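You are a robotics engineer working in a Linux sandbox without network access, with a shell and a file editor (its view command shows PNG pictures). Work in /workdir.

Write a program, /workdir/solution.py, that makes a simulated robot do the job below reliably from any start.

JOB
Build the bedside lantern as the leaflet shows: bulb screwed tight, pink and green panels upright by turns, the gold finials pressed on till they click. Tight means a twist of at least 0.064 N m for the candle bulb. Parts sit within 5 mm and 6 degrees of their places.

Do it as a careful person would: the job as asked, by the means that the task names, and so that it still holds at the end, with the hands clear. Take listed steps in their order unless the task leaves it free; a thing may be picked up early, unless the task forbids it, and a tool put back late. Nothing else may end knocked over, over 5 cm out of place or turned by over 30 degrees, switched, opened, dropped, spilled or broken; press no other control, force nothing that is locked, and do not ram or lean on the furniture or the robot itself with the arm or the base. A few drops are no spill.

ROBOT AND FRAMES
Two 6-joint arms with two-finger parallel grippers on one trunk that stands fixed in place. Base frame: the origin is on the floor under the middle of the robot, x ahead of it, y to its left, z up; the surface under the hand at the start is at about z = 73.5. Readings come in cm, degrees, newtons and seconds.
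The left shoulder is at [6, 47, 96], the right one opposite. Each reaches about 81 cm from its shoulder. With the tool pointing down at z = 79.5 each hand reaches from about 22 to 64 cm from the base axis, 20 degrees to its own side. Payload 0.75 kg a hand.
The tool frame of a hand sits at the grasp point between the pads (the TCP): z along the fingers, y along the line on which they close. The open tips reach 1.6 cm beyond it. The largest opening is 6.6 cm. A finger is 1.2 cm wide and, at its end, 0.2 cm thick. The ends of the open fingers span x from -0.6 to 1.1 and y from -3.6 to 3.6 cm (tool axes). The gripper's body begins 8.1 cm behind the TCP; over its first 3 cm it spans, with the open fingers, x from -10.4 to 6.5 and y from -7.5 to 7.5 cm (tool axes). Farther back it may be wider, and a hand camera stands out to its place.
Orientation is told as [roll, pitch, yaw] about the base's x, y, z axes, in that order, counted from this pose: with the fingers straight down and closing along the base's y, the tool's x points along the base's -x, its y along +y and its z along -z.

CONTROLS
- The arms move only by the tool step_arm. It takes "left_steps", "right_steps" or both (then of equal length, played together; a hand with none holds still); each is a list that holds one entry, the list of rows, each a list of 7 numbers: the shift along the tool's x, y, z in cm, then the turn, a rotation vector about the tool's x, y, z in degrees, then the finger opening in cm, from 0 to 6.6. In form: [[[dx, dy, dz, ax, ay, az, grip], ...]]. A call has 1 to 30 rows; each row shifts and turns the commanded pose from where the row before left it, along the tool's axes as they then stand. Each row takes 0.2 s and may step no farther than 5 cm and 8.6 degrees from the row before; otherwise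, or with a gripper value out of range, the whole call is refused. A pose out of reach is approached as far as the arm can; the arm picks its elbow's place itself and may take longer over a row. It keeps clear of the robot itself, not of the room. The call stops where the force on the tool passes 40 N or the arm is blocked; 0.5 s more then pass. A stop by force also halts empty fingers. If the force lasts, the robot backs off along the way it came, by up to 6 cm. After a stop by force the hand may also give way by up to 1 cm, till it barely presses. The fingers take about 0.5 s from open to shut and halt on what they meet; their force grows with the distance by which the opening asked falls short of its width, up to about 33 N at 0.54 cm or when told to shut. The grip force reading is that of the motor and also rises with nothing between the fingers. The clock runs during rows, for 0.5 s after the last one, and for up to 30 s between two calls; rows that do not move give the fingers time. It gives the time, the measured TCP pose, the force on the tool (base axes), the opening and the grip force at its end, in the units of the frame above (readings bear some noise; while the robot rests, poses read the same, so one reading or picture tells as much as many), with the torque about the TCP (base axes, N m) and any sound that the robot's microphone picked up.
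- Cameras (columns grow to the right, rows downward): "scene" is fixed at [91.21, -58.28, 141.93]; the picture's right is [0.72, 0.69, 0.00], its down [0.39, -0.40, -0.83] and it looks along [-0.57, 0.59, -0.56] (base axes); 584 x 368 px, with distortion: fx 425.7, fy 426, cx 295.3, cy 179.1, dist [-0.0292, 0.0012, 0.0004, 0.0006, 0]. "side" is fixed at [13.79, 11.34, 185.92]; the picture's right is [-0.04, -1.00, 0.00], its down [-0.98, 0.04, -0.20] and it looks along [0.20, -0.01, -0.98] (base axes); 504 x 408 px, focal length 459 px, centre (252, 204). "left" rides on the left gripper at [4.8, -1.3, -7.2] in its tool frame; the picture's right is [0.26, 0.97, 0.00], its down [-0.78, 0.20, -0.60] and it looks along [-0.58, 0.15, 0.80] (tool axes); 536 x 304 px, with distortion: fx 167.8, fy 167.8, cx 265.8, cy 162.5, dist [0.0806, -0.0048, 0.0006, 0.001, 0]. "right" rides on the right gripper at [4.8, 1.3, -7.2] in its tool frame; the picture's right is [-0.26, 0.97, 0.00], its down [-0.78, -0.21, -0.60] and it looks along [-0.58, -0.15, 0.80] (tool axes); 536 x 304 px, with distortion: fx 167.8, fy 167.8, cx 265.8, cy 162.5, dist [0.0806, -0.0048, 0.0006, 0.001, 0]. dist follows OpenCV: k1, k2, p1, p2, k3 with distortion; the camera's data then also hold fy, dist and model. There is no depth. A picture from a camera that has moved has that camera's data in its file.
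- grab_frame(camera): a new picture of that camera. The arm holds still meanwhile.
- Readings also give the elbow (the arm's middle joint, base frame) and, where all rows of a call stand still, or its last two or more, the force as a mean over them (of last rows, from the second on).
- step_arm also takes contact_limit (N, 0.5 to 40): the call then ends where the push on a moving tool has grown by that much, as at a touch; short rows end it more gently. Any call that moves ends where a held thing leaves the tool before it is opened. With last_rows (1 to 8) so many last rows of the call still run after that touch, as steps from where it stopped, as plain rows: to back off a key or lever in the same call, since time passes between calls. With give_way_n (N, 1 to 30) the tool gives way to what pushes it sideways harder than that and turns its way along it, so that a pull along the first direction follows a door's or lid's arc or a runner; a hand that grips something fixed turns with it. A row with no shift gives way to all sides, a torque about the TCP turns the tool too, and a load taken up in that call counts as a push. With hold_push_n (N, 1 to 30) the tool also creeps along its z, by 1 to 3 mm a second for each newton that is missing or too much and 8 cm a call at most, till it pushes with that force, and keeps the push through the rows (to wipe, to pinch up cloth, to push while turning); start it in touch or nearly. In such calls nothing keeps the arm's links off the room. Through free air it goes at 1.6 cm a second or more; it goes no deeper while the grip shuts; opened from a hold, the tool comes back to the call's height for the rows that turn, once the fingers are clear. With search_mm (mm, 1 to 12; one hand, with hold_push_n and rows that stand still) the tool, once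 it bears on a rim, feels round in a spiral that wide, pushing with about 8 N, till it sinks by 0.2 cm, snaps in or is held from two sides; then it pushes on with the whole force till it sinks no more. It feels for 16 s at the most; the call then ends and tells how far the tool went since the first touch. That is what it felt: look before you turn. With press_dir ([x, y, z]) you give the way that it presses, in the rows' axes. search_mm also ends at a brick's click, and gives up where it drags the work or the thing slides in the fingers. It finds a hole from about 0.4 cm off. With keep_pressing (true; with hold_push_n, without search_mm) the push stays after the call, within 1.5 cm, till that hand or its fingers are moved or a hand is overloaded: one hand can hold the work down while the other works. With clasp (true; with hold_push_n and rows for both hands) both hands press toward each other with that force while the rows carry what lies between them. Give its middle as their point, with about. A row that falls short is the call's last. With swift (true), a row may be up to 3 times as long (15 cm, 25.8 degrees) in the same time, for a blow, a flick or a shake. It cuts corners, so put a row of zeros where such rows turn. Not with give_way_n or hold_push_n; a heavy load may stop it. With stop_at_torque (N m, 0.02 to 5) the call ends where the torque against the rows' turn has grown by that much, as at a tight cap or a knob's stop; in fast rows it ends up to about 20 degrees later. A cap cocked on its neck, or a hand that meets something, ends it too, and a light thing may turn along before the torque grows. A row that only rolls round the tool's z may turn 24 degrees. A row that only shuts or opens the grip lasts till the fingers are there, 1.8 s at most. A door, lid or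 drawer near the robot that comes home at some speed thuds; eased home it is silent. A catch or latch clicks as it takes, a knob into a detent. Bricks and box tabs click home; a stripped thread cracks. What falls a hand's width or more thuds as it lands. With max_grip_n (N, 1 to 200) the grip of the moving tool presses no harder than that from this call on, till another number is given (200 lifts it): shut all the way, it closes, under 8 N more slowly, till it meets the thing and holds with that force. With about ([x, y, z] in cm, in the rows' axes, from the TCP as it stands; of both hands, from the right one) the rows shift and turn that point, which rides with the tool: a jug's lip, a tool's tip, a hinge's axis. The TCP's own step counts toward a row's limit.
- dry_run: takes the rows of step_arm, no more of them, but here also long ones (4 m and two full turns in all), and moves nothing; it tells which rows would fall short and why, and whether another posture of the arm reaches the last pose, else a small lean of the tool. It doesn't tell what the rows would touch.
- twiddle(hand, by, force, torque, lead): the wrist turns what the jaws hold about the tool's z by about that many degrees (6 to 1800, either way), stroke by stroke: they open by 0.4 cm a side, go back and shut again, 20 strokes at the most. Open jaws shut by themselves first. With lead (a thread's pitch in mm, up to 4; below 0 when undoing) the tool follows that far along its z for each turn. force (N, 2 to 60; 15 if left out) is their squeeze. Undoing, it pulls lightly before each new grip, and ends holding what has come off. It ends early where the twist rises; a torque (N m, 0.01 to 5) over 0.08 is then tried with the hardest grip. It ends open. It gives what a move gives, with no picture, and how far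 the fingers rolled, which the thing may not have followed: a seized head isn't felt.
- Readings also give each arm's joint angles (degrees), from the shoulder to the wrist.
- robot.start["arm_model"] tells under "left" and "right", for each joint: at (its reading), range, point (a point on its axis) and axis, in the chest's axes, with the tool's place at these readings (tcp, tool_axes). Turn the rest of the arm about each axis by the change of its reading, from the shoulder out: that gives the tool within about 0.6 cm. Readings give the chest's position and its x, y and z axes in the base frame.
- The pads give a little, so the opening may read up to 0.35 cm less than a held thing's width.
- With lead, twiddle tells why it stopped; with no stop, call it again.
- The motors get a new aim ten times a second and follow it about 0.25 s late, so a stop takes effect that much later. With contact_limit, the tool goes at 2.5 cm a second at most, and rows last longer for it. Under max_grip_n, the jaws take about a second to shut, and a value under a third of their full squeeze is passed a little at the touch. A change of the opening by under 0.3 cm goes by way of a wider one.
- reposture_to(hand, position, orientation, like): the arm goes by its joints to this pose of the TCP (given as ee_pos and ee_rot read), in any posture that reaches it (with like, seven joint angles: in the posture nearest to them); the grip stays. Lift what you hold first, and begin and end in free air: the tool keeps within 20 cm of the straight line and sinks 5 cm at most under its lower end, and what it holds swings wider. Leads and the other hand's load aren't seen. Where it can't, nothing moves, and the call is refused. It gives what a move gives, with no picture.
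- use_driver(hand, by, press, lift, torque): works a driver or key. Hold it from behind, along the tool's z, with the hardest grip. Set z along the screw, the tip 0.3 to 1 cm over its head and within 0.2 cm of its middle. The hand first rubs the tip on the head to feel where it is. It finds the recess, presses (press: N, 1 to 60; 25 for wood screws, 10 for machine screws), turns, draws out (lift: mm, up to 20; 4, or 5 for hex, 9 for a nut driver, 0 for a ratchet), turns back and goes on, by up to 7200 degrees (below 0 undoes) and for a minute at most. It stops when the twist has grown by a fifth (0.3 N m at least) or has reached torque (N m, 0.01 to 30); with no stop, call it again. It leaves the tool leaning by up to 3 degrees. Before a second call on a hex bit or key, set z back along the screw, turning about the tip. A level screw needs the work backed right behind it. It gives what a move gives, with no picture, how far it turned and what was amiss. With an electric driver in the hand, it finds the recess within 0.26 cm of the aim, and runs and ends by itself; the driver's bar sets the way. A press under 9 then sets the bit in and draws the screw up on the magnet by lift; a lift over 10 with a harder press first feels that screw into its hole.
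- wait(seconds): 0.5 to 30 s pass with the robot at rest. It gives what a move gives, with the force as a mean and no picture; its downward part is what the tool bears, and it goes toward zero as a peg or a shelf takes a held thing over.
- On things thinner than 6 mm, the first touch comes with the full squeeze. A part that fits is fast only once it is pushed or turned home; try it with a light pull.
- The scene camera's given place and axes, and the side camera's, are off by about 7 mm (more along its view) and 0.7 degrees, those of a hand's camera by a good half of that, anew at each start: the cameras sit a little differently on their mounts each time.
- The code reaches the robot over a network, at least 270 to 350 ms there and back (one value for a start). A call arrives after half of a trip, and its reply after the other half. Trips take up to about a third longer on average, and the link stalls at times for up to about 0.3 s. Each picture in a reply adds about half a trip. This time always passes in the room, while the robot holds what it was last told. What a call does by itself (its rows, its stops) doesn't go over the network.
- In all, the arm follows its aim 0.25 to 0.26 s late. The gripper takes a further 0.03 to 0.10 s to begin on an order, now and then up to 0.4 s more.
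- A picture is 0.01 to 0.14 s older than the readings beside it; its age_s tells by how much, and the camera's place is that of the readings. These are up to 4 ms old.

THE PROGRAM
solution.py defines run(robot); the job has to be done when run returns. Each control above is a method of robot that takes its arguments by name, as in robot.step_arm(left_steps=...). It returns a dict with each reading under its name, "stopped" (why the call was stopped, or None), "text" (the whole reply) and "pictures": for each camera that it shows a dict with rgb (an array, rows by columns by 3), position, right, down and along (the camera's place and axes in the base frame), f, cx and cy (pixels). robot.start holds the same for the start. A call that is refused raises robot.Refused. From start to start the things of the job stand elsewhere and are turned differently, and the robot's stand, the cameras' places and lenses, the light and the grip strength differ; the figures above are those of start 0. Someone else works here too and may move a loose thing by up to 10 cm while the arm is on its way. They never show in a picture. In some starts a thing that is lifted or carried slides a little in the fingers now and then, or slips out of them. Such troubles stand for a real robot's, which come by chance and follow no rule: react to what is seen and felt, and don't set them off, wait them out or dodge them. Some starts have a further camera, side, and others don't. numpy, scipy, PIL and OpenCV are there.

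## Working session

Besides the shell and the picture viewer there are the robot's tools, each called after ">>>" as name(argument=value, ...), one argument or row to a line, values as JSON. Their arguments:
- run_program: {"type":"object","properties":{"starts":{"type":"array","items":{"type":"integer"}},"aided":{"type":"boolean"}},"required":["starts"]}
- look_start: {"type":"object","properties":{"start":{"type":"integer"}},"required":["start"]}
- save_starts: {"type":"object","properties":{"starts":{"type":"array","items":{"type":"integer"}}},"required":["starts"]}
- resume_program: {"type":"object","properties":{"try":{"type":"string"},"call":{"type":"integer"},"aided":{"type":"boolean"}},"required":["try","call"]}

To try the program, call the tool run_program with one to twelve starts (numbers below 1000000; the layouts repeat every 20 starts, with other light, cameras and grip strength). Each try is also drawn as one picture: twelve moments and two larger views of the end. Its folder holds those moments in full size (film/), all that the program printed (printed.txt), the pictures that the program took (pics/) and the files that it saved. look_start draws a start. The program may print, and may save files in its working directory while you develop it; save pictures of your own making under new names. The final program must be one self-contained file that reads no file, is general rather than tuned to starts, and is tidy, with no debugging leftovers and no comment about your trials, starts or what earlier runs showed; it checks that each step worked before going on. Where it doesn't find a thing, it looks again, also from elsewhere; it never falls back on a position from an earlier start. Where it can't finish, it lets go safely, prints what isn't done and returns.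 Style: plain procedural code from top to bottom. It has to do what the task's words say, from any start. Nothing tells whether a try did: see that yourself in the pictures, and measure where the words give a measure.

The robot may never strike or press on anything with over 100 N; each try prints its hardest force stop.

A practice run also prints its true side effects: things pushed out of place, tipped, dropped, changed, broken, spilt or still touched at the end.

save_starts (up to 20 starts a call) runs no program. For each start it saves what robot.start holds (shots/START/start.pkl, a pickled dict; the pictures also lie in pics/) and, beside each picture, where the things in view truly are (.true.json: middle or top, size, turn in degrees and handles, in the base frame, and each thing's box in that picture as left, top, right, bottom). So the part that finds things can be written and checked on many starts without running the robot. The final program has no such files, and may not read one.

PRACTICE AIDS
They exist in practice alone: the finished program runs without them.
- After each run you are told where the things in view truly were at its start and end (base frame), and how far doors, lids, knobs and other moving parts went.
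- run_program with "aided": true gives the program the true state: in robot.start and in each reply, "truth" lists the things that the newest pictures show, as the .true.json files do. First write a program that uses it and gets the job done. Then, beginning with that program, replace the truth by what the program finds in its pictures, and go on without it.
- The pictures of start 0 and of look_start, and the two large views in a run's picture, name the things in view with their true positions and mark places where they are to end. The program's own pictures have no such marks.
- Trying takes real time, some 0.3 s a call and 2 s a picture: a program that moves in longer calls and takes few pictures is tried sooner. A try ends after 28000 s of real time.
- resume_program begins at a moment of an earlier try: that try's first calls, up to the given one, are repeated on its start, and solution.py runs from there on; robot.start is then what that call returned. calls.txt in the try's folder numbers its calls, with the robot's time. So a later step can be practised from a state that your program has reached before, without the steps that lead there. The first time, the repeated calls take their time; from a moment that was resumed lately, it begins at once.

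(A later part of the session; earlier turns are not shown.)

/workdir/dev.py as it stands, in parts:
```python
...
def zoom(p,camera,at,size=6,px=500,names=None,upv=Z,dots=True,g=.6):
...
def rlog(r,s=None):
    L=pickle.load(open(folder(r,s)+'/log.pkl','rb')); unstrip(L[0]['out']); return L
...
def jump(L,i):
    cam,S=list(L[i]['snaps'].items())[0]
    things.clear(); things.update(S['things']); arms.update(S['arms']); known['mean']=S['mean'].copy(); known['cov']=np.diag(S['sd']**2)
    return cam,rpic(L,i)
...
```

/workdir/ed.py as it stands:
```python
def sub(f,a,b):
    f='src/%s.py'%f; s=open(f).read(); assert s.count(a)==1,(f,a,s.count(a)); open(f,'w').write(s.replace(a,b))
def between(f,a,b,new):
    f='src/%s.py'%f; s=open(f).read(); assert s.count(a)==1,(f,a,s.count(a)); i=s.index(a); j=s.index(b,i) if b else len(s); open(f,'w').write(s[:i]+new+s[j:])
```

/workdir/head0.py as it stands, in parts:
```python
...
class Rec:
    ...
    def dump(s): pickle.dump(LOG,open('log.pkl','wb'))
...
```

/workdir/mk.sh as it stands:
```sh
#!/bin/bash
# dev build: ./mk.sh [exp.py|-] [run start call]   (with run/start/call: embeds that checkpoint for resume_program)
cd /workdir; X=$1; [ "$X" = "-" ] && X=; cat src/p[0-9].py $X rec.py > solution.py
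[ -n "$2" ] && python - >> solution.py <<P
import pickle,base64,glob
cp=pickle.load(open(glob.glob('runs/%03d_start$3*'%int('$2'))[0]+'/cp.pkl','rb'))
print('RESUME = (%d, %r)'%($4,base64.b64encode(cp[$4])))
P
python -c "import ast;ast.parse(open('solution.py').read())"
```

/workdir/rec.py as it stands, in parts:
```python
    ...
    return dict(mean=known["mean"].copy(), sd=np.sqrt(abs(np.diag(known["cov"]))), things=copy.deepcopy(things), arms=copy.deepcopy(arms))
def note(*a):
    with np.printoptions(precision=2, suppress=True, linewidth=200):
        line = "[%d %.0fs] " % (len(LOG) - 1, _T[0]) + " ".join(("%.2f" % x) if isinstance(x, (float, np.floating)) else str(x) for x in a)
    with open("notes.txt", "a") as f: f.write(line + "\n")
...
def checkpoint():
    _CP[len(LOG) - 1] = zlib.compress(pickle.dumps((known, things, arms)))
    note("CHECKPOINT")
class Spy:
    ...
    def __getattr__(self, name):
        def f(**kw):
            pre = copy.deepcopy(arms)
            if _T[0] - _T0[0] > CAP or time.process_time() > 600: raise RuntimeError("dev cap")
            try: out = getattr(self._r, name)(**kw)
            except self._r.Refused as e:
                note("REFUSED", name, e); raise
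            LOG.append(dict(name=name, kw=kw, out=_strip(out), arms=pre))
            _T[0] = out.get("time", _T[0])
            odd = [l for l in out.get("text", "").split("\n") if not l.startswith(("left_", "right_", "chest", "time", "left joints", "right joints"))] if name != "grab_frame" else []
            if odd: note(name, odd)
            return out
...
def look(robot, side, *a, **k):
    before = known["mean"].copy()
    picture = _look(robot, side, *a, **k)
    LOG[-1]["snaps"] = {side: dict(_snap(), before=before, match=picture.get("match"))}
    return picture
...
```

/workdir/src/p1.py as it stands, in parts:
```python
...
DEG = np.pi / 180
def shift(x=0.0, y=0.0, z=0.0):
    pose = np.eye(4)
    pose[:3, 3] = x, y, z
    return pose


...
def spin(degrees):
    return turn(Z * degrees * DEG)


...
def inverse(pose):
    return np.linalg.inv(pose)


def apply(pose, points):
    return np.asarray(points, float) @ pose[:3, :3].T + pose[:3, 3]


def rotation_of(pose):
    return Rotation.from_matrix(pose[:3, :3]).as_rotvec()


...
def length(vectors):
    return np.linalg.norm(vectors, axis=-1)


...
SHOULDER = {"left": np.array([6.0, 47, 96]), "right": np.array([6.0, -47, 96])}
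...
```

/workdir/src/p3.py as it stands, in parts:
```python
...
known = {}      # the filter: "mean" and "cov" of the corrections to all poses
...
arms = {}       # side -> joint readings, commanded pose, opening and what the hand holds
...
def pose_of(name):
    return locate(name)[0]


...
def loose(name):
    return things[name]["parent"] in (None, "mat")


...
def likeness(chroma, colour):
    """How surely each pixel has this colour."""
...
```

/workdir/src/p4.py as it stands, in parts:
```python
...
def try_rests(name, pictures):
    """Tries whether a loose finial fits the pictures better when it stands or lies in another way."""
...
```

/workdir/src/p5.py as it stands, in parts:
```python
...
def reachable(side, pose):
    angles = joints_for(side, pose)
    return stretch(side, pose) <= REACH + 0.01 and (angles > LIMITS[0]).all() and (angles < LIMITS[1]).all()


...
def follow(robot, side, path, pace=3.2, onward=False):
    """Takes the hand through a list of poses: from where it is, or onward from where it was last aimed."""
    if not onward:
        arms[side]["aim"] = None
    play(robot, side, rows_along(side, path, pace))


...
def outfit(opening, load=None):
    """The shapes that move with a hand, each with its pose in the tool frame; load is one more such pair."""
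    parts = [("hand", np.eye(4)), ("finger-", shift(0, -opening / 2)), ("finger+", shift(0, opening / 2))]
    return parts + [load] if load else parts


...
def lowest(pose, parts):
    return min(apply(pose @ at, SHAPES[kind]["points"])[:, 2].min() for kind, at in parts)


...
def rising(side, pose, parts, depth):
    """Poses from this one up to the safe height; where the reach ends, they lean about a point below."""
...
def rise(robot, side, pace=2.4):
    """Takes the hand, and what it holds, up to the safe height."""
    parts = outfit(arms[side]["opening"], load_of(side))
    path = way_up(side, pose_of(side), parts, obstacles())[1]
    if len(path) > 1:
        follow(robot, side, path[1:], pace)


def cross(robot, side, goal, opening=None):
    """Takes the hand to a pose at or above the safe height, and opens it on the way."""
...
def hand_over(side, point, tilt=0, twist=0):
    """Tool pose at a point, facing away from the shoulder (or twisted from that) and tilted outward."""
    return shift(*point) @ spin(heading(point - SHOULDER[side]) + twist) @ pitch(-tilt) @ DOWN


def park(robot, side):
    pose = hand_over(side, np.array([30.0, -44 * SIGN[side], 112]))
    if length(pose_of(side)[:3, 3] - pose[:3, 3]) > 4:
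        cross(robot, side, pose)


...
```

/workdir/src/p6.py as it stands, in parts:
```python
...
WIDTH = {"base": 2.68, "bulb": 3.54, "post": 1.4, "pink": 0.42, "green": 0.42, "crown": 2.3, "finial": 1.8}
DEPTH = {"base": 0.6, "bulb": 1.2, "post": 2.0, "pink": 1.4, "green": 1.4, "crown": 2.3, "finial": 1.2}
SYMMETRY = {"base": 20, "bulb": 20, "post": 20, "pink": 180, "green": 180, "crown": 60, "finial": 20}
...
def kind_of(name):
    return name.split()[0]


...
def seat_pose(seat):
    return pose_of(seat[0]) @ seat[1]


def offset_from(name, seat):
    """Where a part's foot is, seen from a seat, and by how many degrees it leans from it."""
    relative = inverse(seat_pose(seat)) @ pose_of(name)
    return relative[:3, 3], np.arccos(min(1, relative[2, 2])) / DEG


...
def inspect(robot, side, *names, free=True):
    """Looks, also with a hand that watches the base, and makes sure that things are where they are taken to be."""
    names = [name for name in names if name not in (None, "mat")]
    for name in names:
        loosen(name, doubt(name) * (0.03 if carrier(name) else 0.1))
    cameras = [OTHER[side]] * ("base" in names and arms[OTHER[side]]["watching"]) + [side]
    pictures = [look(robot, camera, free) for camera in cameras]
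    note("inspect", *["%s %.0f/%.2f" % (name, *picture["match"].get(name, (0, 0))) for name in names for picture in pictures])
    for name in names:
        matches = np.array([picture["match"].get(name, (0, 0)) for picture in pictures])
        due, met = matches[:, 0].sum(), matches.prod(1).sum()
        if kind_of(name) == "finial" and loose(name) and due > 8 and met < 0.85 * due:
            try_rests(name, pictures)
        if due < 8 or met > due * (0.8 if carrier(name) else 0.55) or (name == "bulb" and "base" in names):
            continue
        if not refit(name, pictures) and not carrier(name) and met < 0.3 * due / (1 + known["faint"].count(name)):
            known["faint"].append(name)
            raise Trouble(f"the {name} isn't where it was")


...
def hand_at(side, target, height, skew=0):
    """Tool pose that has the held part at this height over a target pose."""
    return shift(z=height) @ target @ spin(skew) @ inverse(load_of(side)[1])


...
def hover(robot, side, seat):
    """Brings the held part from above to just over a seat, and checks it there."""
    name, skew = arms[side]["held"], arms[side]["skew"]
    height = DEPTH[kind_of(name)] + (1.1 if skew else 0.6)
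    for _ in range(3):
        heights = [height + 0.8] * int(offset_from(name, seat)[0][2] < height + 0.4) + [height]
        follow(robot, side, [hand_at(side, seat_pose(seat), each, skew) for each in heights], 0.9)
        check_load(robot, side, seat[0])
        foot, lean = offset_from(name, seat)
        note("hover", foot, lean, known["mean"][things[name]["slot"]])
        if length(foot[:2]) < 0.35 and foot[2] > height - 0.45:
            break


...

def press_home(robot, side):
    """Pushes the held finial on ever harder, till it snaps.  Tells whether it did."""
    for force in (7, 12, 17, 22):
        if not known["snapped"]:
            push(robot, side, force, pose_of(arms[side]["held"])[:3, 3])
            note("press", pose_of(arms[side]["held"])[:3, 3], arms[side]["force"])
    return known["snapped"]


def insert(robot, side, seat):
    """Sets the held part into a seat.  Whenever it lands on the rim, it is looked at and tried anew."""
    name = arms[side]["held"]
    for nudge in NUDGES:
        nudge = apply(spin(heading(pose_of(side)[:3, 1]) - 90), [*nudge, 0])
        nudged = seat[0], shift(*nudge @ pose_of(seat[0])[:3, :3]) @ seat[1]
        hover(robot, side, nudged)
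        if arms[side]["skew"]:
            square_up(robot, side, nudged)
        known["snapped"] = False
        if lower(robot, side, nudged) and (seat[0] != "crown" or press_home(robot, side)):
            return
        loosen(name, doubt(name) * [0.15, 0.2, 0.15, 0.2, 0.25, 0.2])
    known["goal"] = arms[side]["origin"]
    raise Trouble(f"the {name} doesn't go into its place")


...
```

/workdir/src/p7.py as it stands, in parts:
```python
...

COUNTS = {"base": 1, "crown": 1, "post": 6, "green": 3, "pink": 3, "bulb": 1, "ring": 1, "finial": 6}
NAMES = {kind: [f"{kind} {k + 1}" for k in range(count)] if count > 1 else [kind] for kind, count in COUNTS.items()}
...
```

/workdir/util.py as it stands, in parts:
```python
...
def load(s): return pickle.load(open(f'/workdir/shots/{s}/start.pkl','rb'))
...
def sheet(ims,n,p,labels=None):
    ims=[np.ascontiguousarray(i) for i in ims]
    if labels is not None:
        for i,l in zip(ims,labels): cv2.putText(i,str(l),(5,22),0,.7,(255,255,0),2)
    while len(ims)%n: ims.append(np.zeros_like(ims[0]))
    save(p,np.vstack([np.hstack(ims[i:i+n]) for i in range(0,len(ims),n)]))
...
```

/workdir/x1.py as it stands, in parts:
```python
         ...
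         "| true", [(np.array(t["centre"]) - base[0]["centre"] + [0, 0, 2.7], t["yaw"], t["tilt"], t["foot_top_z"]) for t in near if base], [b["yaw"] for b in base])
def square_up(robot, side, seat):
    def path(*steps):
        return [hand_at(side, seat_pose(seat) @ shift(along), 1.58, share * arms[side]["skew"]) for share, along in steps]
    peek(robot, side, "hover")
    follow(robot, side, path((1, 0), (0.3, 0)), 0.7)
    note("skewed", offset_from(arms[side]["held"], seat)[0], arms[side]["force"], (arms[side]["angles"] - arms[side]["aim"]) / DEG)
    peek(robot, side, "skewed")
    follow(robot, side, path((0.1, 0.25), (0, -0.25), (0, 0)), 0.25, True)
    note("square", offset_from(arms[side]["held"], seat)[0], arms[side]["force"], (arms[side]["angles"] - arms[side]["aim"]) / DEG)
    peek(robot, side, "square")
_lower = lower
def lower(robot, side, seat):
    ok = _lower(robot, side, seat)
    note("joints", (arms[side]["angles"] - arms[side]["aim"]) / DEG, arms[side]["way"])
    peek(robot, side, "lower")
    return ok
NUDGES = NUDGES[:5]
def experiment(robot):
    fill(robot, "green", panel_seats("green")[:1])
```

```bash
cd /workdir && python - <<'E'
from ed import *
between('p6','def square_up','def press_home','''def square_up(robot, side, seat):
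    """Takes a skewed panel down between two sockets and wiggles it into line; their round sides centre it.

    Gives the shift of the aim that keeps the panel right over the slot."""
    def path(*steps):
        return [hand_at(side, seat_pose(seat) @ shift(*trim + along * X), 1.65, share * arms[side]["skew"])
                for share, along in steps]

    def miss():
        return offset_from(arms[side]["held"], seat)[0] * [1, 1, 0]

    trim = np.zeros(3)
    follow(robot, side, path((1, 0), (0.3, 0)), 0.7)
    note("skewed", offset_from(arms[side]["held"], seat)[0], arms[side]["force"])
    trim -= 0.6 * miss()
    follow(robot, side, path((0.1, 0.25), (0, -0.25), (0, 0)), 0.25, True)
    for _ in range(3):
        if abs(miss()[1]) < 0.11:
            break
        note("trim", offset_from(arms[side]["held"], seat)[0])
        trim -= 0.7 * miss()
        follow(robot, side, path((0, 0)), 0.25, True)
    note("square", offset_from(arms[side]["held"], seat)[0], arms[side]["force"])
    return trim


def lower(robot, side, seat, trim):
    """Lowers the held part in short steps, so that it can only bear lightly on a rim.  Tells if it went in."""
    name = arms[side]["held"]
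    depth = DEPTH[kind_of(name)]
    height = depth - 0.4
    for k in itertools.count():
        follow(robot, side, [hand_at(side, seat_pose(seat) @ shift(*trim), height)], 0.5, k > 0 or trim.any())
        foot = offset_from(name, seat)[0]
        lag = max(0, foot[2] - height)
        note("lower", height, foot, arms[side]["force"])
        if known["snapped"] or height < 0 or lag > 0.55:
            return known["snapped"] or (foot[2] < min(0.8, depth - 0.5) and length(foot[:2]) < 0.55)
        height = -0.2 - lag if foot[2] < depth - 0.6 else height - (0.3 if foot[2] > depth - 0.15 else 0.6)


''')
sub('p6','''        if arms[side]["skew"]:
            square_up(robot, side, nudged)
        known["snapped"] = False
        if lower(robot, side, nudged) and''','''        trim = square_up(robot, side, nudged) if arms[side]["skew"] else np.zeros(3)
        known["snapped"] = False
        if lower(robot, side, nudged, trim) and''')
sub('p6','"pink": 1.4, "green": 1.4, "crown": 2.3, "finial": 1.2}','"pink": 1.5, "green": 1.5, "crown": 2.3, "finial": 1.2}')
sub('p6','height = DEPTH[kind_of(name)] + (1.1 if skew else 0.6)','height = DEPTH[kind_of(name)] + (1.0 if skew else 0.6)')
sub('p6','''        if kind_of(name) == "finial" and loose(name) and due > 8 and met < 0.85 * due:
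            try_rests(name, pictures)
''','')
sub('p7','"bulb": 1, "ring": 1, "finial": 6}','"bulb": 1, "finial": 6, "ring": 1}')
E
cat > x2.py <<'E'

def long_rows(side, poses):
    here, rows = arms[side]["command"], []
    for pose in poses:
        change = inverse(here) @ pose
        rows.append([*change[:3, 3].tolist(), *(rotation_of(change) / DEG).tolist(), 3.4]); here = pose
    return rows
def body_map(robot):
    park(robot, "left"); cross(robot, "right", hand_over("right", np.array([30.0, -47, 98])), 3.4)
    out = []
    for az, tilt, twist, r in itertools.product((0, 35), (-48, -28, -15, 0, 15, 28, 48), (0, 90), (12, 14, 16, 18, 20, 22, 25, 28)):
        point = SHOULDER["right"] * [1, 1, 0] + apply(spin(az), [r, 0, 75.5])
        pose = hand_over("right", point, tilt, twist)
        try: text = robot.dry_run(right_steps=[long_rows("right", [shift(z=h) @ pose for h in (20, 12, 6, 3, 0)])])["text"]
        except robot.Refused as e: text = "REFUSED " + str(e)
        out.append((az, tilt, twist, r, text))
    pickle.dump(out, open("body.pkl", "wb"))
def build(robot):
    for name in filter(present, NAMES["finial"]):
        spot = apply(pose_of(name), 1.1 * Z)
        on_mat = apply(inverse(pose_of("mat")), spot)
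        if on_mat[1] > -40.5 and name != "finial 1": continue
        checkpoint()
        for dist, twist, tilt in ((22, 0, -10), (14, 0, 0), (14, 70, 0), (14, -70, 0), (14, 0, -20), (10, 0, 0)):
            pose = hand_over("right", spot, tilt, twist) @ shift(-4.8 + 0.45 * dist, 0, 7.2 - 0.88 * dist)
            if not reachable("right", pose) or lowest(pose, outfit(6.6)) < 77.3: note("skip", name, dist, twist); continue
            try:
                if dist == 22: cross(robot, "right", rising("right", pose, outfit(6.6), 300)[-1], 6.6)
                follow(robot, "right", [pose]); p = look(robot, "right"); note("view", name, dist, twist, tilt, p["match"].get(name))
            except Trouble as t: note("TROUBLE", t)
        rise(robot, "right")
    if abs(robot.start["right_ee_pos"][0] - 35.19) < 99 and pose_of("base")[1, 3] > 8.5 and pose_of("base")[0, 3] < 38.3: body_map(robot)
E
./mk.sh x2.py; sed -i 's/^def note(\*a):$/def note(*a):/' rec.py; grep -n "odd = " rec.py; sed -i 's/if name != "grab_frame" else \[\]/if name not in ("grab_frame", "dry_run") else []/' rec.py; ./mk.sh x2.py
```

```text
34:            odd = [l for l in out.get("text", "").split("\n") if not l.startswith(("left_", "right_", "chest", "time", "left joints", "right joints"))] if name != "grab_frame" else []
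```

>>> run_program(
  starts=[60,67,70,71,64,66,63],
)

```text
start 60: the program ran to its end; ended at 176 s after 81 calls; force stops 0; side effects: none; picture: runs/016_start60/film.png
truly, at the start (base frame, cm): lantern base middle [39.0, 9.4, 77.1], turned -89.0 degrees; lantern post middle [46.7, 24.5, 82.4], turned -89.0 degrees; plum blossom panel middle [46.0, 36.7, 81.2], turned -89.0 degrees; lantern post middle [43.6, 29.4, 82.4], turned -89.0 degrees; bamboo panel middle [38.0, 36.5, 81.2], turned -89.0 degrees; lantern post middle [39.9, 24.4, 82.4], turned -89.0 degrees; plum blossom panel middle [30.0, 36.4, 81.2], turned -89.0 degrees; lantern post middle [36.8, 29.3, 82.4], turned -89.0 degrees; bamboo panel middle [45.8, 45.2, 81.2], turned -89.0 degrees; lantern post middle [33.1, 24.2, 82.4], turned -89.0 degrees; plum blossom panel middle [37.8, 45.0, 81.2], turned -89.0 degrees; lantern post middle [30.0, 29.2, 82.4], turned -89.0 degrees; bamboo panel middle [29.8, 44.9, 81.2], turned -89.0 degrees; lantern crown middle [40.0, -14.7, 76.4], turned 7.0 degrees; gold finial middle [31.7, -26.3, 75.6], turned -89.0 degrees; gold finial middle [37.2, -26.2, 75.6], turned -89.0 degrees
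truly, at the end (base frame, cm): lantern base middle [39.0, 9.4, 77.1], turned -89.0 degrees; lantern post middle [46.7, 24.5, 82.4], turned -89.0 degrees; plum blossom panel middle [46.0, 36.7, 81.2], turned -89.0 degrees; lantern post middle [43.6, 29.4, 82.4], turned -89.0 degrees; bamboo panel middle [38.0, 36.5, 81.2], turned -89.0 degrees; lantern post middle [39.9, 24.4, 82.4], turned -89.0 degrees; plum blossom panel middle [30.0, 36.4, 81.2], turned -89.0 degrees; lantern post middle [36.8, 29.3, 82.4], turned -89.0 degrees; bamboo panel middle [45.8, 45.2, 81.2], turned -89.0 degrees; lantern post middle [33.1, 24.2, 82.4], turned -89.0 degrees; plum blossom panel middle [37.8, 45.0, 81.2], turned -89.0 degrees; lantern post middle [30.0, 29.2, 82.4], turned -89.0 degrees; bamboo panel middle [29.8, 44.9, 81.2], turned -89.0 degrees; lantern crown middle [40.0, -14.7, 76.4], turned 7.0 degrees; gold finial middle [31.7, -26.3, 75.6], turned -89.0 degrees; gold finial middle [37.2, -26.2, 75.6], turned -89.0 degrees
Not done: bulb, post, pink, green, crown, finial.

start 67: the program ran to its end; ended at 215 s after 96 calls; force stops 0; side effects: none; picture: runs/016_start67/film.png
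truly, at the start (base frame, cm): lantern base middle [37.9, -0.7, 77.1], turned -91.0 degrees; lantern post middle [46.0, 14.2, 82.4], turned -91.0 degrees; plum blossom panel middle [45.6, 26.4, 81.2], turned -91.0 degrees; lantern post middle [43.1, 19.2, 82.4], turned -91.0 degrees; bamboo panel middle [37.6, 26.5, 81.2], turned -91.0 degrees; lantern post middle [39.2, 14.3, 82.4], turned -91.0 degrees; plum blossom panel middle [29.6, 26.6, 81.2], turned -91.0 degrees; lantern post middle [36.3, 19.3, 82.4], turned -91.0 degrees; bamboo panel middle [45.7, 34.9, 81.2], turned -91.0 degrees; lantern post middle [32.4, 14.3, 82.4], turned -91.0 degrees; plum blossom panel middle [37.7, 35.0, 81.2], turned -91.0 degrees; lantern post middle [29.5, 19.4, 82.4], turned -91.0 degrees; bamboo panel middle [29.7, 35.1, 81.2], turned -91.0 degrees; lantern crown middle [36.7, -23.2, 76.4], turned -91.0 degrees; gold finial middle [29.5, -36.1, 75.6], turned -91.0 degrees; gold finial middle [35.0, -36.2, 75.6], turned -91.0 degrees
truly, at the end (base frame, cm): lantern base middle [37.9, -0.7, 77.1], turned -91.0 degrees; lantern post middle [46.0, 14.2, 82.4], turned -91.0 degrees; plum blossom panel middle [45.6, 26.4, 81.2], turned -91.0 degrees; lantern post middle [43.1, 19.2, 82.4], turned -91.0 degrees; bamboo panel middle [37.6, 26.5, 81.2], turned -91.0 degrees; lantern post middle [39.2, 14.3, 82.4], turned -91.0 degrees; plum blossom panel middle [29.6, 26.6, 81.2], turned -91.0 degrees; lantern post middle [36.3, 19.3, 82.4], turned -91.0 degrees; bamboo panel middle [45.7, 34.9, 81.2], turned -91.0 degrees; lantern post middle [32.4, 14.3, 82.4], turned -91.0 degrees; plum blossom panel middle [37.7, 35.0, 81.2], turned -91.0 degrees; lantern post middle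 [29.5, 19.4, 82.4], turned -91.0 degrees; bamboo panel middle [29.7, 35.1, 81.2], turned -91.0 degrees; lantern crown middle [36.7, -23.2, 76.4], turned -91.0 degrees; gold finial middle [29.5, -36.1, 75.6], turned -91.0 degrees; gold finial middle [35.0, -36.2, 75.6], turned -91.0 degrees
Not done: bulb, post, pink, green, crown, finial.

start 70: the program ran to its end; ended at 245 s after 306 calls; force stops 0; side effects: none; picture: runs/016_start70/film.png
truly, at the start (base frame, cm): lantern base middle [37.5, 10.0, 77.1], turned -90.0 degrees; lantern post middle [45.5, 25.0, 82.4], turned -90.0 degrees; plum blossom panel middle [45.0, 37.2, 81.2], turned -90.0 degrees; lantern post middle [42.5, 30.0, 82.4], turned -90.0 degrees; bamboo panel middle [37.0, 37.2, 81.2], turned -90.0 degrees; lantern post middle [38.7, 25.0, 82.4], turned -90.0 degrees; plum blossom panel middle [29.0, 37.2, 81.2], turned -90.0 degrees; lantern post middle [35.7, 30.0, 82.4], turned -90.0 degrees; bamboo panel middle [45.0, 45.7, 81.2], turned -90.0 degrees; lantern post middle [31.9, 25.0, 82.4], turned -90.0 degrees; plum blossom panel middle [37.0, 45.7, 81.2], turned -90.0 degrees; lantern post middle [28.9, 30.0, 82.4], turned -90.0 degrees; bamboo panel middle [29.0, 45.7, 81.2], turned -90.0 degrees; lantern crown middle [36.5, -12.5, 76.4], turned -90.0 degrees; gold finial middle [29.5, -25.5, 75.6], turned -90.0 degrees; gold finial middle [38.9, -27.1, 75.6], turned -40.0 degrees
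truly, at the end (base frame, cm): lantern base middle [37.5, 10.0, 77.1], turned -90.0 degrees; lantern post middle [45.5, 25.0, 82.4], turned -90.0 degrees; plum blossom panel middle [45.0, 37.2, 81.2], turned -90.0 degrees; lantern post middle [42.5, 30.0, 82.4], turned -90.0 degrees; bamboo panel middle [37.0, 37.2, 81.2], turned -90.0 degrees; lantern post middle [38.7, 25.0, 82.4], turned -90.0 degrees; plum blossom panel middle [29.0, 37.2, 81.2], turned -90.0 degrees; lantern post middle [35.7, 30.0, 82.4], turned -90.0 degrees; bamboo panel middle [45.0, 45.7, 81.2], turned -90.0 degrees; lantern post middle [31.9, 25.0, 82.4], turned -90.0 degrees; plum blossom panel middle [37.0, 45.7, 81.2], turned -90.0 degrees; lantern post middle [28.9, 30.0, 82.4], turned -90.0 degrees; bamboo panel middle [29.0, 45.7, 81.2], turned -90.0 degrees; lantern crown middle [36.5, -12.5, 76.4], turned -90.0 degrees; gold finial middle [29.5, -25.5, 75.6], turned -90.0 degrees; gold finial middle [38.9, -27.1, 75.6], turned -40.0 degrees
Not done: bulb, post, pink, green, crown, finial.

start 71: the program ran to its end; ended at 152 s after 69 calls; force stops 0; side effects: none; picture: runs/016_start71/film.png
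truly, at the start (base frame, cm): lantern base middle [32.5, 0.0, 77.1], turned -90.0 degrees; lantern post middle [40.5, 15.0, 82.4], turned -90.0 degrees; plum blossom panel middle [40.0, 27.2, 81.2], turned -90.0 degrees; lantern post middle [37.5, 20.0, 82.4], turned -90.0 degrees; bamboo panel middle [32.0, 27.2, 81.2], turned -90.0 degrees; lantern post middle [33.7, 15.0, 82.4], turned -90.0 degrees; plum blossom panel middle [24.0, 27.2, 81.2], turned -90.0 degrees; lantern post middle [30.7, 20.0, 82.4], turned -90.0 degrees; bamboo panel middle [40.0, 35.7, 81.2], turned -90.0 degrees; lantern post middle [26.9, 15.0, 82.4], turned -90.0 degrees; plum blossom panel middle [32.0, 35.7, 81.2], turned -90.0 degrees; lantern post middle [23.9, 20.0, 82.4], turned -90.0 degrees; bamboo panel middle [24.0, 35.7, 81.2], turned -90.0 degrees; lantern crown middle [31.5, -22.5, 76.4], turned -90.0 degrees; gold finial middle [24.5, -35.5, 75.6], turned -90.0 degrees; gold finial middle [27.9, -37.7, 75.6], turned -68.0 degrees
truly, at the end (base frame, cm): lantern base middle [32.5, 0.0, 77.1], turned -90.0 degrees; lantern post middle [40.5, 15.0, 82.4], turned -90.0 degrees; plum blossom panel middle [40.0, 27.2, 81.2], turned -90.0 degrees; lantern post middle [37.5, 20.0, 82.4], turned -90.0 degrees; bamboo panel middle [32.0, 27.2, 81.2], turned -90.0 degrees; lantern post middle [33.7, 15.0, 82.4], turned -90.0 degrees; plum blossom panel middle [24.0, 27.2, 81.2], turned -90.0 degrees; lantern post middle [30.7, 20.0, 82.4], turned -90.0 degrees; bamboo panel middle [40.0, 35.7, 81.2], turned -90.0 degrees; lantern post middle [26.9, 15.0, 82.4], turned -90.0 degrees; plum blossom panel middle [32.0, 35.7, 81.2], turned -90.0 degrees; lantern post middle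 [23.9, 20.0, 82.4], turned -90.0 degrees; bamboo panel middle [24.0, 35.7, 81.2], turned -90.0 degrees; lantern crown middle [31.5, -22.5, 76.4], turned -90.0 degrees; gold finial middle [24.5, -35.5, 75.6], turned -90.0 degrees; gold finial middle [27.9, -37.7, 75.6], turned -68.0 degrees
Not done: bulb, post, pink, green, crown, finial.

start 64: the program ran to its end; ended at 134 s after 56 calls; force stops 0; side effects: none; picture: runs/016_start64/film.png
truly, at the start (base frame, cm): lantern base middle [37.5, 0.0, 77.1], turned -90.0 degrees; lantern post middle [45.5, 15.0, 82.4], turned -90.0 degrees; plum blossom panel middle [45.0, 27.2, 81.2], turned -90.0 degrees; lantern post middle [42.5, 20.0, 82.4], turned -90.0 degrees; bamboo panel middle [37.0, 27.2, 81.2], turned -90.0 degrees; lantern post middle [38.7, 15.0, 82.4], turned -90.0 degrees; plum blossom panel middle [29.0, 27.2, 81.2], turned -90.0 degrees; lantern post middle [35.7, 20.0, 82.4], turned -90.0 degrees; bamboo panel middle [45.0, 35.7, 81.2], turned -90.0 degrees; lantern post middle [31.9, 15.0, 82.4], turned -90.0 degrees; plum blossom panel middle [37.0, 35.7, 81.2], turned -90.0 degrees; lantern post middle [28.9, 20.0, 82.4], turned -90.0 degrees; bamboo panel middle [29.0, 35.7, 81.2], turned -90.0 degrees; lantern crown middle [36.5, -22.5, 76.4], turned -90.0 degrees; gold finial middle [29.5, -35.5, 75.6], turned -90.0 degrees; gold finial middle [35.0, -35.5, 75.6], turned -90.0 degrees
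truly, at the end (base frame, cm): lantern base middle [37.5, 0.0, 77.1], turned -90.0 degrees; lantern post middle [45.5, 15.0, 82.4], turned -90.0 degrees; plum blossom panel middle [45.0, 27.2, 81.2], turned -90.0 degrees; lantern post middle [42.5, 20.0, 82.4], turned -90.0 degrees; bamboo panel middle [37.0, 27.2, 81.2], turned -90.0 degrees; lantern post middle [38.7, 15.0, 82.4], turned -90.0 degrees; plum blossom panel middle [29.0, 27.2, 81.2], turned -90.0 degrees; lantern post middle [35.7, 20.0, 82.4], turned -90.0 degrees; bamboo panel middle [45.0, 35.7, 81.2], turned -90.0 degrees; lantern post middle [31.9, 15.0, 82.4], turned -90.0 degrees; plum blossom panel middle [37.0, 35.7, 81.2], turned -90.0 degrees; lantern post middle [28.9, 20.0, 82.4], turned -90.0 degrees; bamboo panel middle [29.0, 35.7, 81.2], turned -90.0 degrees; lantern crown middle [36.5, -22.5, 76.4], turned -90.0 degrees; gold finial middle [29.5, -35.5, 75.6], turned -90.0 degrees; gold finial middle [35.0, -35.5, 75.6], turned -90.0 degrees
Not done: bulb, post, pink, green, crown, finial.

start 66: the program ran to its end; ended at 183 s after 80 calls; force stops 0; side effects: none; picture: runs/016_start66/film.png
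truly, at the start (base frame, cm): lantern base middle [39.2, 0.8, 77.1], turned -90.0 degrees; lantern post middle [47.3, 15.8, 82.4], turned -90.0 degrees; plum blossom panel middle [46.8, 28.0, 81.2], turned -90.0 degrees; lantern post middle [44.3, 20.8, 82.4], turned -90.0 degrees; bamboo panel middle [38.8, 28.0, 81.2], turned -90.0 degrees; lantern post middle [40.5, 15.8, 82.4], turned -90.0 degrees; plum blossom panel middle [30.8, 28.0, 81.2], turned -90.0 degrees; lantern post middle [37.5, 20.8, 82.4], turned -90.0 degrees; bamboo panel middle [46.8, 36.5, 81.2], turned -90.0 degrees; lantern post middle [33.7, 15.8, 82.4], turned -90.0 degrees; plum blossom panel middle [38.8, 36.5, 81.2], turned -90.0 degrees; lantern post middle [30.7, 20.8, 82.4], turned -90.0 degrees; bamboo panel middle [30.8, 36.5, 81.2], turned -90.0 degrees; lantern crown middle [38.1, -21.7, 76.4], turned -90.0 degrees; gold finial middle [31.8, -37.4, 75.6], turned 21.0 degrees; gold finial middle [40.2, -35.6, 75.6], turned 149.0 degrees
truly, at the end (base frame, cm): lantern base middle [39.2, 0.8, 77.1], turned -90.0 degrees; lantern post middle [47.3, 15.8, 82.4], turned -90.0 degrees; plum blossom panel middle [46.8, 28.0, 81.2], turned -90.0 degrees; lantern post middle [44.3, 20.8, 82.4], turned -90.0 degrees; bamboo panel middle [38.8, 28.0, 81.2], turned -90.0 degrees; lantern post middle [40.5, 15.8, 82.4], turned -90.0 degrees; plum blossom panel middle [30.8, 28.0, 81.2], turned -90.0 degrees; lantern post middle [37.5, 20.8, 82.4], turned -90.0 degrees; bamboo panel middle [46.8, 36.5, 81.2], turned -90.0 degrees; lantern post middle [33.7, 15.8, 82.4], turned -90.0 degrees; plum blossom panel middle [38.8, 36.5, 81.2], turned -90.0 degrees; lantern post middle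 [30.7, 20.8, 82.4], turned -90.0 degrees; bamboo panel middle [30.8, 36.5, 81.2], turned -90.0 degrees; lantern crown middle [38.1, -21.7, 76.4], turned -90.0 degrees; gold finial middle [31.8, -37.4, 75.6], turned 21.0 degrees; gold finial middle [47.6, -31.5, 75.6], turned 166.0 degrees
Not done: bulb, post, pink, green, crown, finial.

start 63: the program ran to its end; ended at 154 s after 68 calls; force stops 0; side effects: none; picture: runs/016_start63/film.png
truly, at the start (base frame, cm): lantern base middle [37.5, 0.0, 77.1], turned -90.0 degrees; lantern post middle [45.5, 15.0, 82.4], turned -90.0 degrees; plum blossom panel middle [45.0, 27.2, 81.2], turned -90.0 degrees; lantern post middle [42.5, 20.0, 82.4], turned -90.0 degrees; bamboo panel middle [37.0, 27.2, 81.2], turned -90.0 degrees; lantern post middle [38.7, 15.0, 82.4], turned -90.0 degrees; plum blossom panel middle [29.0, 27.2, 81.2], turned -90.0 degrees; lantern post middle [35.7, 20.0, 82.4], turned -90.0 degrees; bamboo panel middle [45.0, 35.7, 81.2], turned -90.0 degrees; lantern post middle [31.9, 15.0, 82.4], turned -90.0 degrees; plum blossom panel middle [37.0, 35.7, 81.2], turned -90.0 degrees; lantern post middle [28.9, 20.0, 82.4], turned -90.0 degrees; bamboo panel middle [29.0, 35.7, 81.2], turned -90.0 degrees; lantern crown middle [36.5, -22.5, 76.4], turned -90.0 degrees; gold finial middle [29.5, -35.5, 75.6], turned -90.0 degrees; gold finial middle [35.0, -35.5, 75.6], turned -90.0 degrees
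truly, at the end (base frame, cm): lantern base middle [37.5, 0.0, 77.1], turned -90.0 degrees; lantern post middle [45.5, 15.0, 82.4], turned -90.0 degrees; plum blossom panel middle [45.0, 27.2, 81.2], turned -90.0 degrees; lantern post middle [42.5, 20.0, 82.4], turned -90.0 degrees; bamboo panel middle [37.0, 27.2, 81.2], turned -90.0 degrees; lantern post middle [38.7, 15.0, 82.4], turned -90.0 degrees; plum blossom panel middle [29.0, 27.2, 81.2], turned -90.0 degrees; lantern post middle [35.7, 20.0, 82.4], turned -90.0 degrees; bamboo panel middle [45.0, 35.7, 81.2], turned -90.0 degrees; lantern post middle [31.9, 15.0, 82.4], turned -90.0 degrees; plum blossom panel middle [37.0, 35.7, 81.2], turned -90.0 degrees; lantern post middle [28.9, 20.0, 82.4], turned -90.0 degrees; bamboo panel middle [29.0, 35.7, 81.2], turned -90.0 degrees; lantern crown middle [36.5, -22.5, 76.4], turned -90.0 degrees; gold finial middle [29.5, -35.5, 75.6], turned -90.0 degrees; gold finial middle [35.0, -35.5, 75.6], turned -90.0 degrees
Not done: bulb, post, pink, green, crown, finial.
```

```bash
cd /workdir; python - <<'E'
import pickle,re,itertools
o=pickle.load(open('runs/016_start70/body.pkl','rb'))
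print(o[0][4][:500]); print(o[-1][4][:200])
for key,g in itertools.groupby(o,lambda e:e[:3]):
    s=[]
    for e in g:
        rows=re.findall(r'row (\d+)',e[4]); why='B' if 'body' in e[4] else ('-' if not rows else 'L')
        s.append('%d:%s%s'%(e[3],why,''.join(sorted(set(rows)))))
    print(key,' '.join(s))
E
```

```text
right hand would fall short: row 2, 3, 4, 5 (row 2: the arm would meet the robot's body; short by 2.5 cm and 0.0 degrees; another posture of the arm reaches the last pose)
every row is in reach
(0, -48, 0) 12:B2 14:- 16:- 18:- 20:- 22:- 25:- 28:-
(0, -48, 90) 12:B2 14:B3 16:B3 18:B4 20:- 22:- 25:- 28:-
(0, -28, 0) 12:B2 14:- 16:- 18:- 20:- 22:- 25:- 28:-
(0, -28, 90) 12:B2 14:B3 16:B3 18:B4 20:- 22:- 25:- 28:-
(0, -15, 0) 12:B2 14:B4 16:- 18:- 20:- 22:- 25:- 28:-
(0, -15, 90) 12:B2 14:B3 16:B3 18:B4 20:- 22:- 25:- 28:-
(0, 0, 0) 12:B2 14:B3 16:B4 18:- 20:- 22:- 25:- 28:-
(0, 0, 90) 12:B2 14:B3 16:B3 18:B4 20:- 22:- 25:- 28:-
(0, 15, 0) 12:B2 14:B2 16:B3 18:B3 20:B5 22:- 25:- 28:-
(0, 15, 90) 12:B2 14:B3 16:B3 18:B4 20:- 22:- 25:- 28:-
(0, 28, 0) 12:B2 14:B2 16:B2 18:B3 20:B3 22:- 25:- 28:-
(0, 28, 90) 12:B2 14:B3 16:B3 18:B3 20:- 22:- 25:- 28:-
(0, 48, 0) 12:B1 14:B2 16:B2 18:B2 20:B2 22:B3 25:B4 28:-
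(0, 48, 90) 12:B2 14:B2 16:B3 18:B3 20:- 22:- 25:- 28:-
(35, -48, 0) 12:B2 14:B3 16:B3 18:- 20:- 22:- 25:- 28:-
(35, -48, 90) 12:B2 14:B2 16:B3 18:B3 20:B3 22:B3 25:B3 28:-
(35, -28, 0) 12:B2 14:B3 16:B3 18:- 20:- 22:- 25:- 28:-
(35, -28, 90) 12:B2 14:B2 16:B3 18:B3 20:B3 22:B4 25:B4 28:-
(35, -15, 0) 12:B2 14:B3 16:B3 18:B4 20:- 22:- 25:- 28:-
(35, -15, 90) 12:B2 14:B2 16:B3 18:B3 20:B4 22:B5 25:B5 28:-
(35, 0, 0) 12:B2 14:B3 16:B3 18:B3 20:B5 22:- 25:- 28:-
(35, 0, 90) 12:B2 14:B2 16:B3 18:B3 20:B4 22:B5 25:- 28:-
(35, 15, 0) 12:B2 14:B2 16:B3 18:B3 20:B4 22:B5 25:- 28:-
(35, 15, 90) 12:B2 14:B2 16:B3 18:B3 20:B5 22:- 25:- 28:-
(35, 28, 0) 12:B2 14:B2 16:B2 18:B3 20:B3 22:B4 25:B4 28:-
(35, 28, 90) 12:B2 14:B2 16:B3 18:B3 20:B5 22:- 25:- 28:-
(35, 48, 0) 12:B1 14:B1 16:B2 18:B2 20:B2 22:B3 25:B3 28:-
(35, 48, 90) 12:B2 14:B2 16:B3 18:B5 20:- 22:- 25:- 28:-
```

```bash
cd /workdir && for s in 60 67 70 71 64 66 63; do echo == $s; grep "rests\|missing\|view\|TROUB" runs/016_start$s/notes.txt | sed 's/np.float64//g; s/\([0-9]\.[0-9][0-9]\)[0-9]*/\1/g; s/finial //; s/ [0-9]*s\]/]/; s/  */ /g' | tr '\n' ' ' | cut -c1-1100; echo; done
```

```text
== 60
[31] rests 5 0.85 [0. 0. 1.] [31] rests 6 0.85 [0.12 0.99 0. ] [31] missing [] [34] view 1 22 0 -10 ((14.60), (1.0)) [36] view 1 14 0 0 ((20.65), (1.0)) [38] view 1 14 70 0 ((21.41), (1.0)) [40] view 1 14 -70 0 ((21.32), (1.0)) [42] view 1 14 0 -20 ((18.37), (1.0)) [46] view 3 22 0 -10 ((13.37), (0.95)) [48] view 3 14 0 0 ((20.61), (0.96)) [50] view 3 14 70 0 ((21.68), (0.75)) [52] view 3 14 -70 0 ((21.10), (0.95)) [54] view 3 14 0 -20 ((18.21), (1.0)) [58] view 5 22 0 -10 ((14.57), (1.0)) [60] view 5 14 0 0 ((21.43), (0.96)) [62] view 5 14 70 0 ((21.53), (0.78)) [64] view 5 14 -70 0 ((22.58), (0.92)) [66] view 5 14 0 -20 ((18.27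), (1.0)) [70] view 6 22 0 -10 ((12.67), (0.89)) [72] view 6 14 0 0 ((15.69), (0.36)) [74] view 6 14 70 0 ((19.93), (0.82)) [76] view 6 14 -70 0 ((20.02), (0.75)) [78] view 6 14 0 -20 ((17.82), (0.81)) 

== 67
[30] rests 4 0.90 [0. 0. 1.] [30] rests 5 0.92 [ 0.07 -1. 0. ] [30] rests 6 0.93 [-0.04 -1. 0. ] [30] missing ['post 6'] [58] missing [] [61] view 1 22 0 -10 ((14.00), (1.0)) [63] view 1 14 0 0 ((21.77), (1.0)) [65] view 1 14 70 0 ((21.76), (0.93)) [67] view 1 14 -70 0 ((22.40), (0.93)) [69] view 1 14 0 -20 ((19.00), (1.0)) [73] view 5 22 0 -10 ((13.02), (0.84)) [75] view 5 14 0 0 ((16.08), (0.60)) [77] view 5 14 70 0 ((20.25), (0.40)) [79] view 5 14 -70 0 ((18.55), (0.87)) [81] view 5 14 0 -20 ((16.10), (0.80)) [85] view 6 22 0 -10 ((14.42), (0.81)) [87] view 6 14 0 0 ((18.19), (0.75)) [89] view 6 14 70 0 ((20.42), (0.63)) [91] view 6 14 -70 0 ((21.09), (0.90)) [93] view 6 14 0 -20 ((15.87), (0.95)) 

== 70
[31] rests 6 0.89 [-0.04 -1. 0. ] [31] missing [] [34] view 1 22 0 -10 ((15.52), (1.0)) [36] view 1 14 0 0 ((22.38), (1.0)) [38] view 1 14 70 0 ((22.34), (1.0)) [40] view 1 14 -70 0 ((22.31), (0.96)) [42] view 1 14 0 -20 ((22.36), (1.0)) [46] view 3 22 0 -10 ((15.55), (0.96)) [48] view 3 14 0 0 ((22.84), (1.0)) [50] view 3 14 70 0 ((23.24), (0.82)) [52] view 3 14 -70 0 ((22.51), (1.0)) [54] view 3 14 0 -20 ((20.76), (1.0)) [58] view 4 22 0 -10 ((14.95), (1.0)) [60] view 4 14 0 0 ((22.27), (0.92)) [62] view 4 14 70 0 ((22.32), (0.92)) [64] view 4 14 -70 0 ((22.77), (0.89)) [66] view 4 14 0 -20 ((21.65), (0.91)) [70] view 6 22 0 -10 ((14.59), (0.84)) [72] view 6 14 0 0 ((18.50), (0.53)) [74] view 6 14 70 0 ((21.09), (0.65)) [76] view 6 14 -70 0 ((20.98), (0.74)) [78] view 6 14 0 -20 ((17.89), (0.72)) 

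== 71
[30] rests 5 0.90 [0. 0. 1.] [30] rests 6 0.88 [-0.1 -0.99 0. ] [30] missing [] [33] view 1 22 0 -10 ((14.99), (1.0)) [35] view 1 14 0 0 ((22.93), (1.0)) [37] view 1 14 70 0 ((23.69), (1.0)) [39] view 1 14 -70 0 ((22.82), (1.0)) [41] view 1 14 0 -20 ((19.73), (1.0)) [45] view 5 22 0 -10 ((15.47), (1.0)) [47] view 5 14 0 0 ((24.72), (0.89)) [49] view 5 14 70 0 ((23.08), (0.59)) [51] view 5 14 -70 0 ((24.65), (0.96)) [53] view 5 14 0 -20 ((19.63), (0.90)) [57] view 6 22 0 -10 ((14.70), (0.88)) [59] view 6 14 0 0 ((18.59), (0.64)) [61] view 6 14 70 0 ((21.30), (0.40)) [63] view 6 14 -70 0 ((21.91), (0.76)) [65] view 6 14 0 -20 ((18.54), (0.85)) 

== 64
[30] rests 3 0.90 [0. 0. 1.] [30] rests 4 0.90 [0. 0. 1.] [30] rests 5 0.85 [0. 0. 1.] [30] rests 6 0.82 [0. 0. 1.] [30] missing [] [33] view 1 22 0 -10 ((13.70), (0.83)) [35] view 1 14 0 0 ((21.78), (0.85)) [37] view 1 14 70 0 ((22.68), (1.0)) [39] view 1 14 -70 0 ((20.91), (1.0)) [41] view 1 14 0 -20 ((18.62), (1.0)) [45] view 2 22 0 -10 ((14.03), (1.0)) [47] view 2 14 0 0 ((20.59), (1.0)) [49] view 2 14 70 0 ((20.86), (0.89)) [51] view 2 14 -70 0 ((20.60), (0.86)) [53] view 2 14 0 -20 ((19.94), (0.96)) 

== 66
[30] rests 6 0.91 [0. 0. 1.] [30] missing [] [33] view 1 22 0 -10 ((10.94), (1.0)) [35] view 1 14 0 0 ((20.37), (1.0)) [37] view 1 14 70 0 ((21.28), (1.0)) [39] view 1 14 -70 0 ((20.94), (1.0)) [41] view 1 14 0 -20 ((18.93), (1.0)) [45] view 3 22 0 -10 ((13.43), (1.0)) [47] view 3 14 0 0 ((21.41), (0.93)) [49] view 3 14 70 0 ((21.53), (0.81)) [51] view 3 14 -70 0 ((20.98), (0.96)) [53] view 3 14 0 -20 ((20.54), (0.91)) [57] view 5 22 0 -10 ((14.55), (0.96)) [59] view 5 14 0 0 ((21.35), (0.96)) [61] view 5 14 70 0 ((21.36), (0.78)) [63] view 5 14 -70 0 ((22.00), (0.92)) [65] view 5 14 0 -20 ((20.62), (0.91)) [69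] view 6 22 0 -10 ((14.47), (0.96)) [71] view 6 14 0 0 ((21.17), (1.0)) [73] view 6 14 70 0 ((21.25), (1.0)) [75] view 6 14 -70 0 ((21.03), (0.80)) [77] view 6 14 0 -20 ((20.19), (0.95)) 

== 63
[30] rests 6 0.91 [0. 0. 1.] [30] missing [] [33] view 1 22 0 -10 ((11.98), (0.95)) [35] view 1 14 0 0 ((18.13), (0.92)) [37] view 1 14 70 0 ((21.62), (0.82)) [39] view 1 14 -70 0 ((19.70), (0.98)) [41] view 1 14 0 -20 ((16.66), (0.94)) [45] view 3 22 0 -10 ((14.48), (1.0)) [47] view 3 14 0 0 ((21.58), (0.89)) [49] view 3 14 70 0 ((21.76), (0.62)) [51] view 3 14 -70 0 ((22.21), (0.92)) [53] view 3 14 0 -20 ((19.88), (0.90)) [57] view 4 22 0 -10 ((12.30), (1.0)) [59] view 4 14 0 0 ((20.30), (1.0)) [61] view 4 14 70 0 ((20.58), (0.96)) [63] view 4 14 -70 0 ((20.73), (1.0)) [65] view 4 14 0 -20 ((17.78), (1.0)) 
```

```bash
cd /workdir && cat > fv.py <<'E'
from dev import *
ims=[];lab=[]
for s,n,I in ((60,6,70),(67,5,73),(67,6,85),(70,6,70),(71,6,57),(71,5,45)):
    L=rlog(16,s)
    for i in range(I,I+10,2):
        cam,p=jump(L,i); at=apply(pose_of(f'finial {n}'),1.1*Z)
        ims.append(zoom(p,cam+' camera',at,5,200,upv=Z,dots=False,g=.6)); lab.append(f'{s}:{i}')
sheet(ims,5,'v/a.png',lab)
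E
python fv.py
```

```text
(no output)
```

View /workdir/v/a.png

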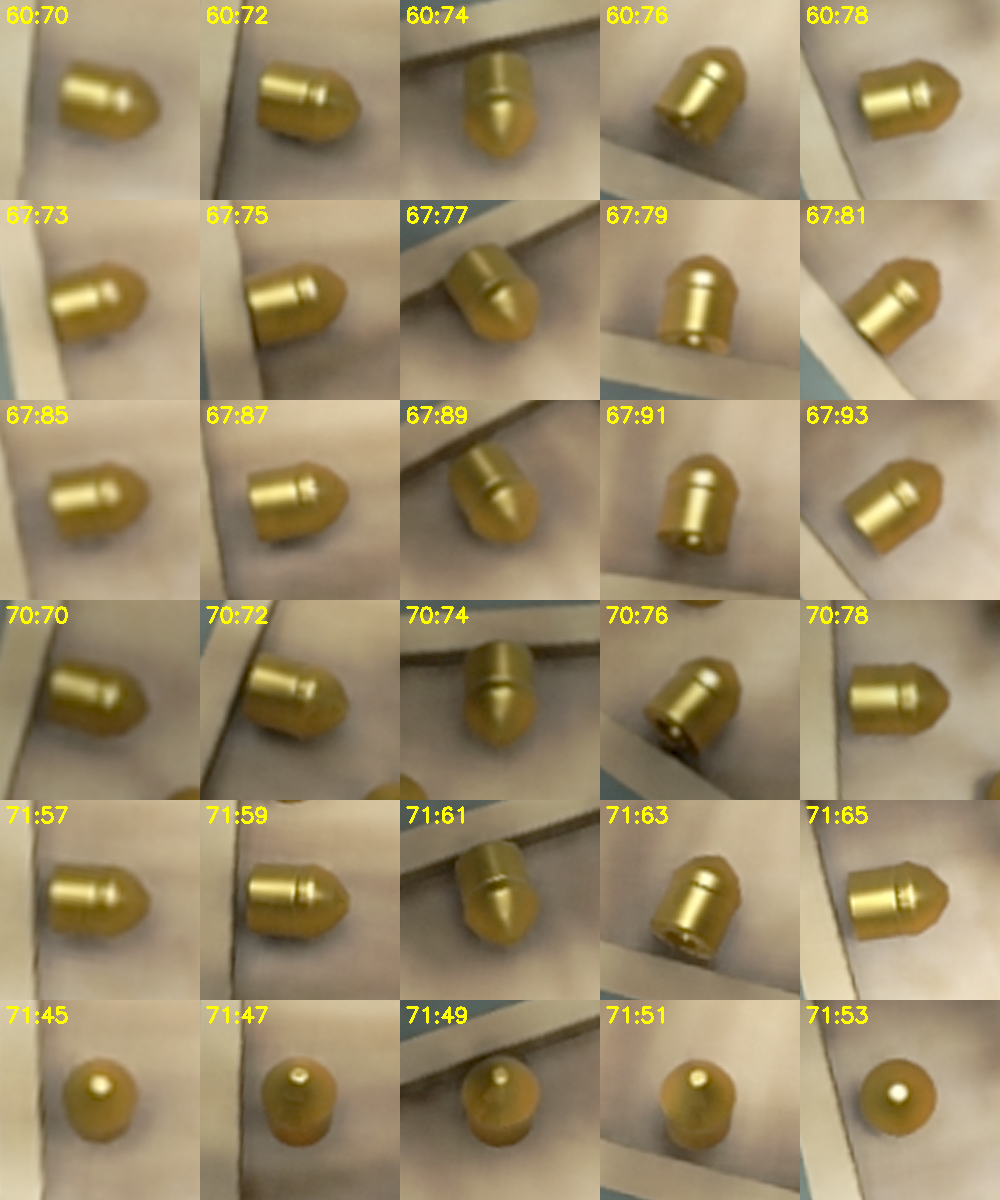

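```bash
cd /workdir && cat > fv2.py <<'E'
from dev import *
ims=[];lab=[]
for s,n,i in ((60,6,72),(67,5,77),(70,6,76),(71,5,49),(63,3,49),(64,2,51),(66,5,61),(63,1,35)):
    L=rlog(16,s); cam,p=jump(L,i); at=apply(pose_of(f'finial {n}'),1.1*Z)
    w,y,l=np.moveaxis(p['chroma'],-1,0); t=l/.12+30; r=(y-.5*w)/t
    q=dict(p); q['rgb']=np.dstack([np.clip(r*1000,0,255)]*3).astype(np.uint8); g=dict(p); g['rgb']=np.dstack([likeness(p['chroma'],'gold')*255]*3).astype(np.uint8)
    ims.append([zoom(x,cam+' camera',at,6,160,upv=Z,dots=False,g=gg) for x,gg in((p,.6),(q,1),(g,1))]); lab.append(f'{s}:{i}')
    a=ims[-1][1][...,0]; print(s,i,'in',np.percentile(a[65:95,65:95],[10,50,90]),'out',np.percentile(np.r_[a[:25].ravel(),a[-25:].ravel()],[10,50,90,99]))
sheet([x[k] for k in range(3) for x in ims],8,'v/a.png',lab+['']*16)
E
python fv2.py
```

```text
60 72 in [171.9 188.  209. ] out [ 41.    66.    82.   109.01]
67 77 in [153. 174. 199.] out [42. 60. 82. 91.]
70 76 in [147. 181. 224.] out [ 49.  64.  77. 170.]
71 49 in [149.  171.  187.1] out [46. 63. 82. 88.]
63 49 in [132.  165.5 183. ] out [45. 58. 70. 88.]
64 51 in [144.9 172.  186. ] out [41. 52. 67. 76.]
66 61 in [181. 197. 213.] out [ 49.  67.  82. 105.]
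63 35 in [158. 177. 193.] out [36. 55. 66. 71.]
```

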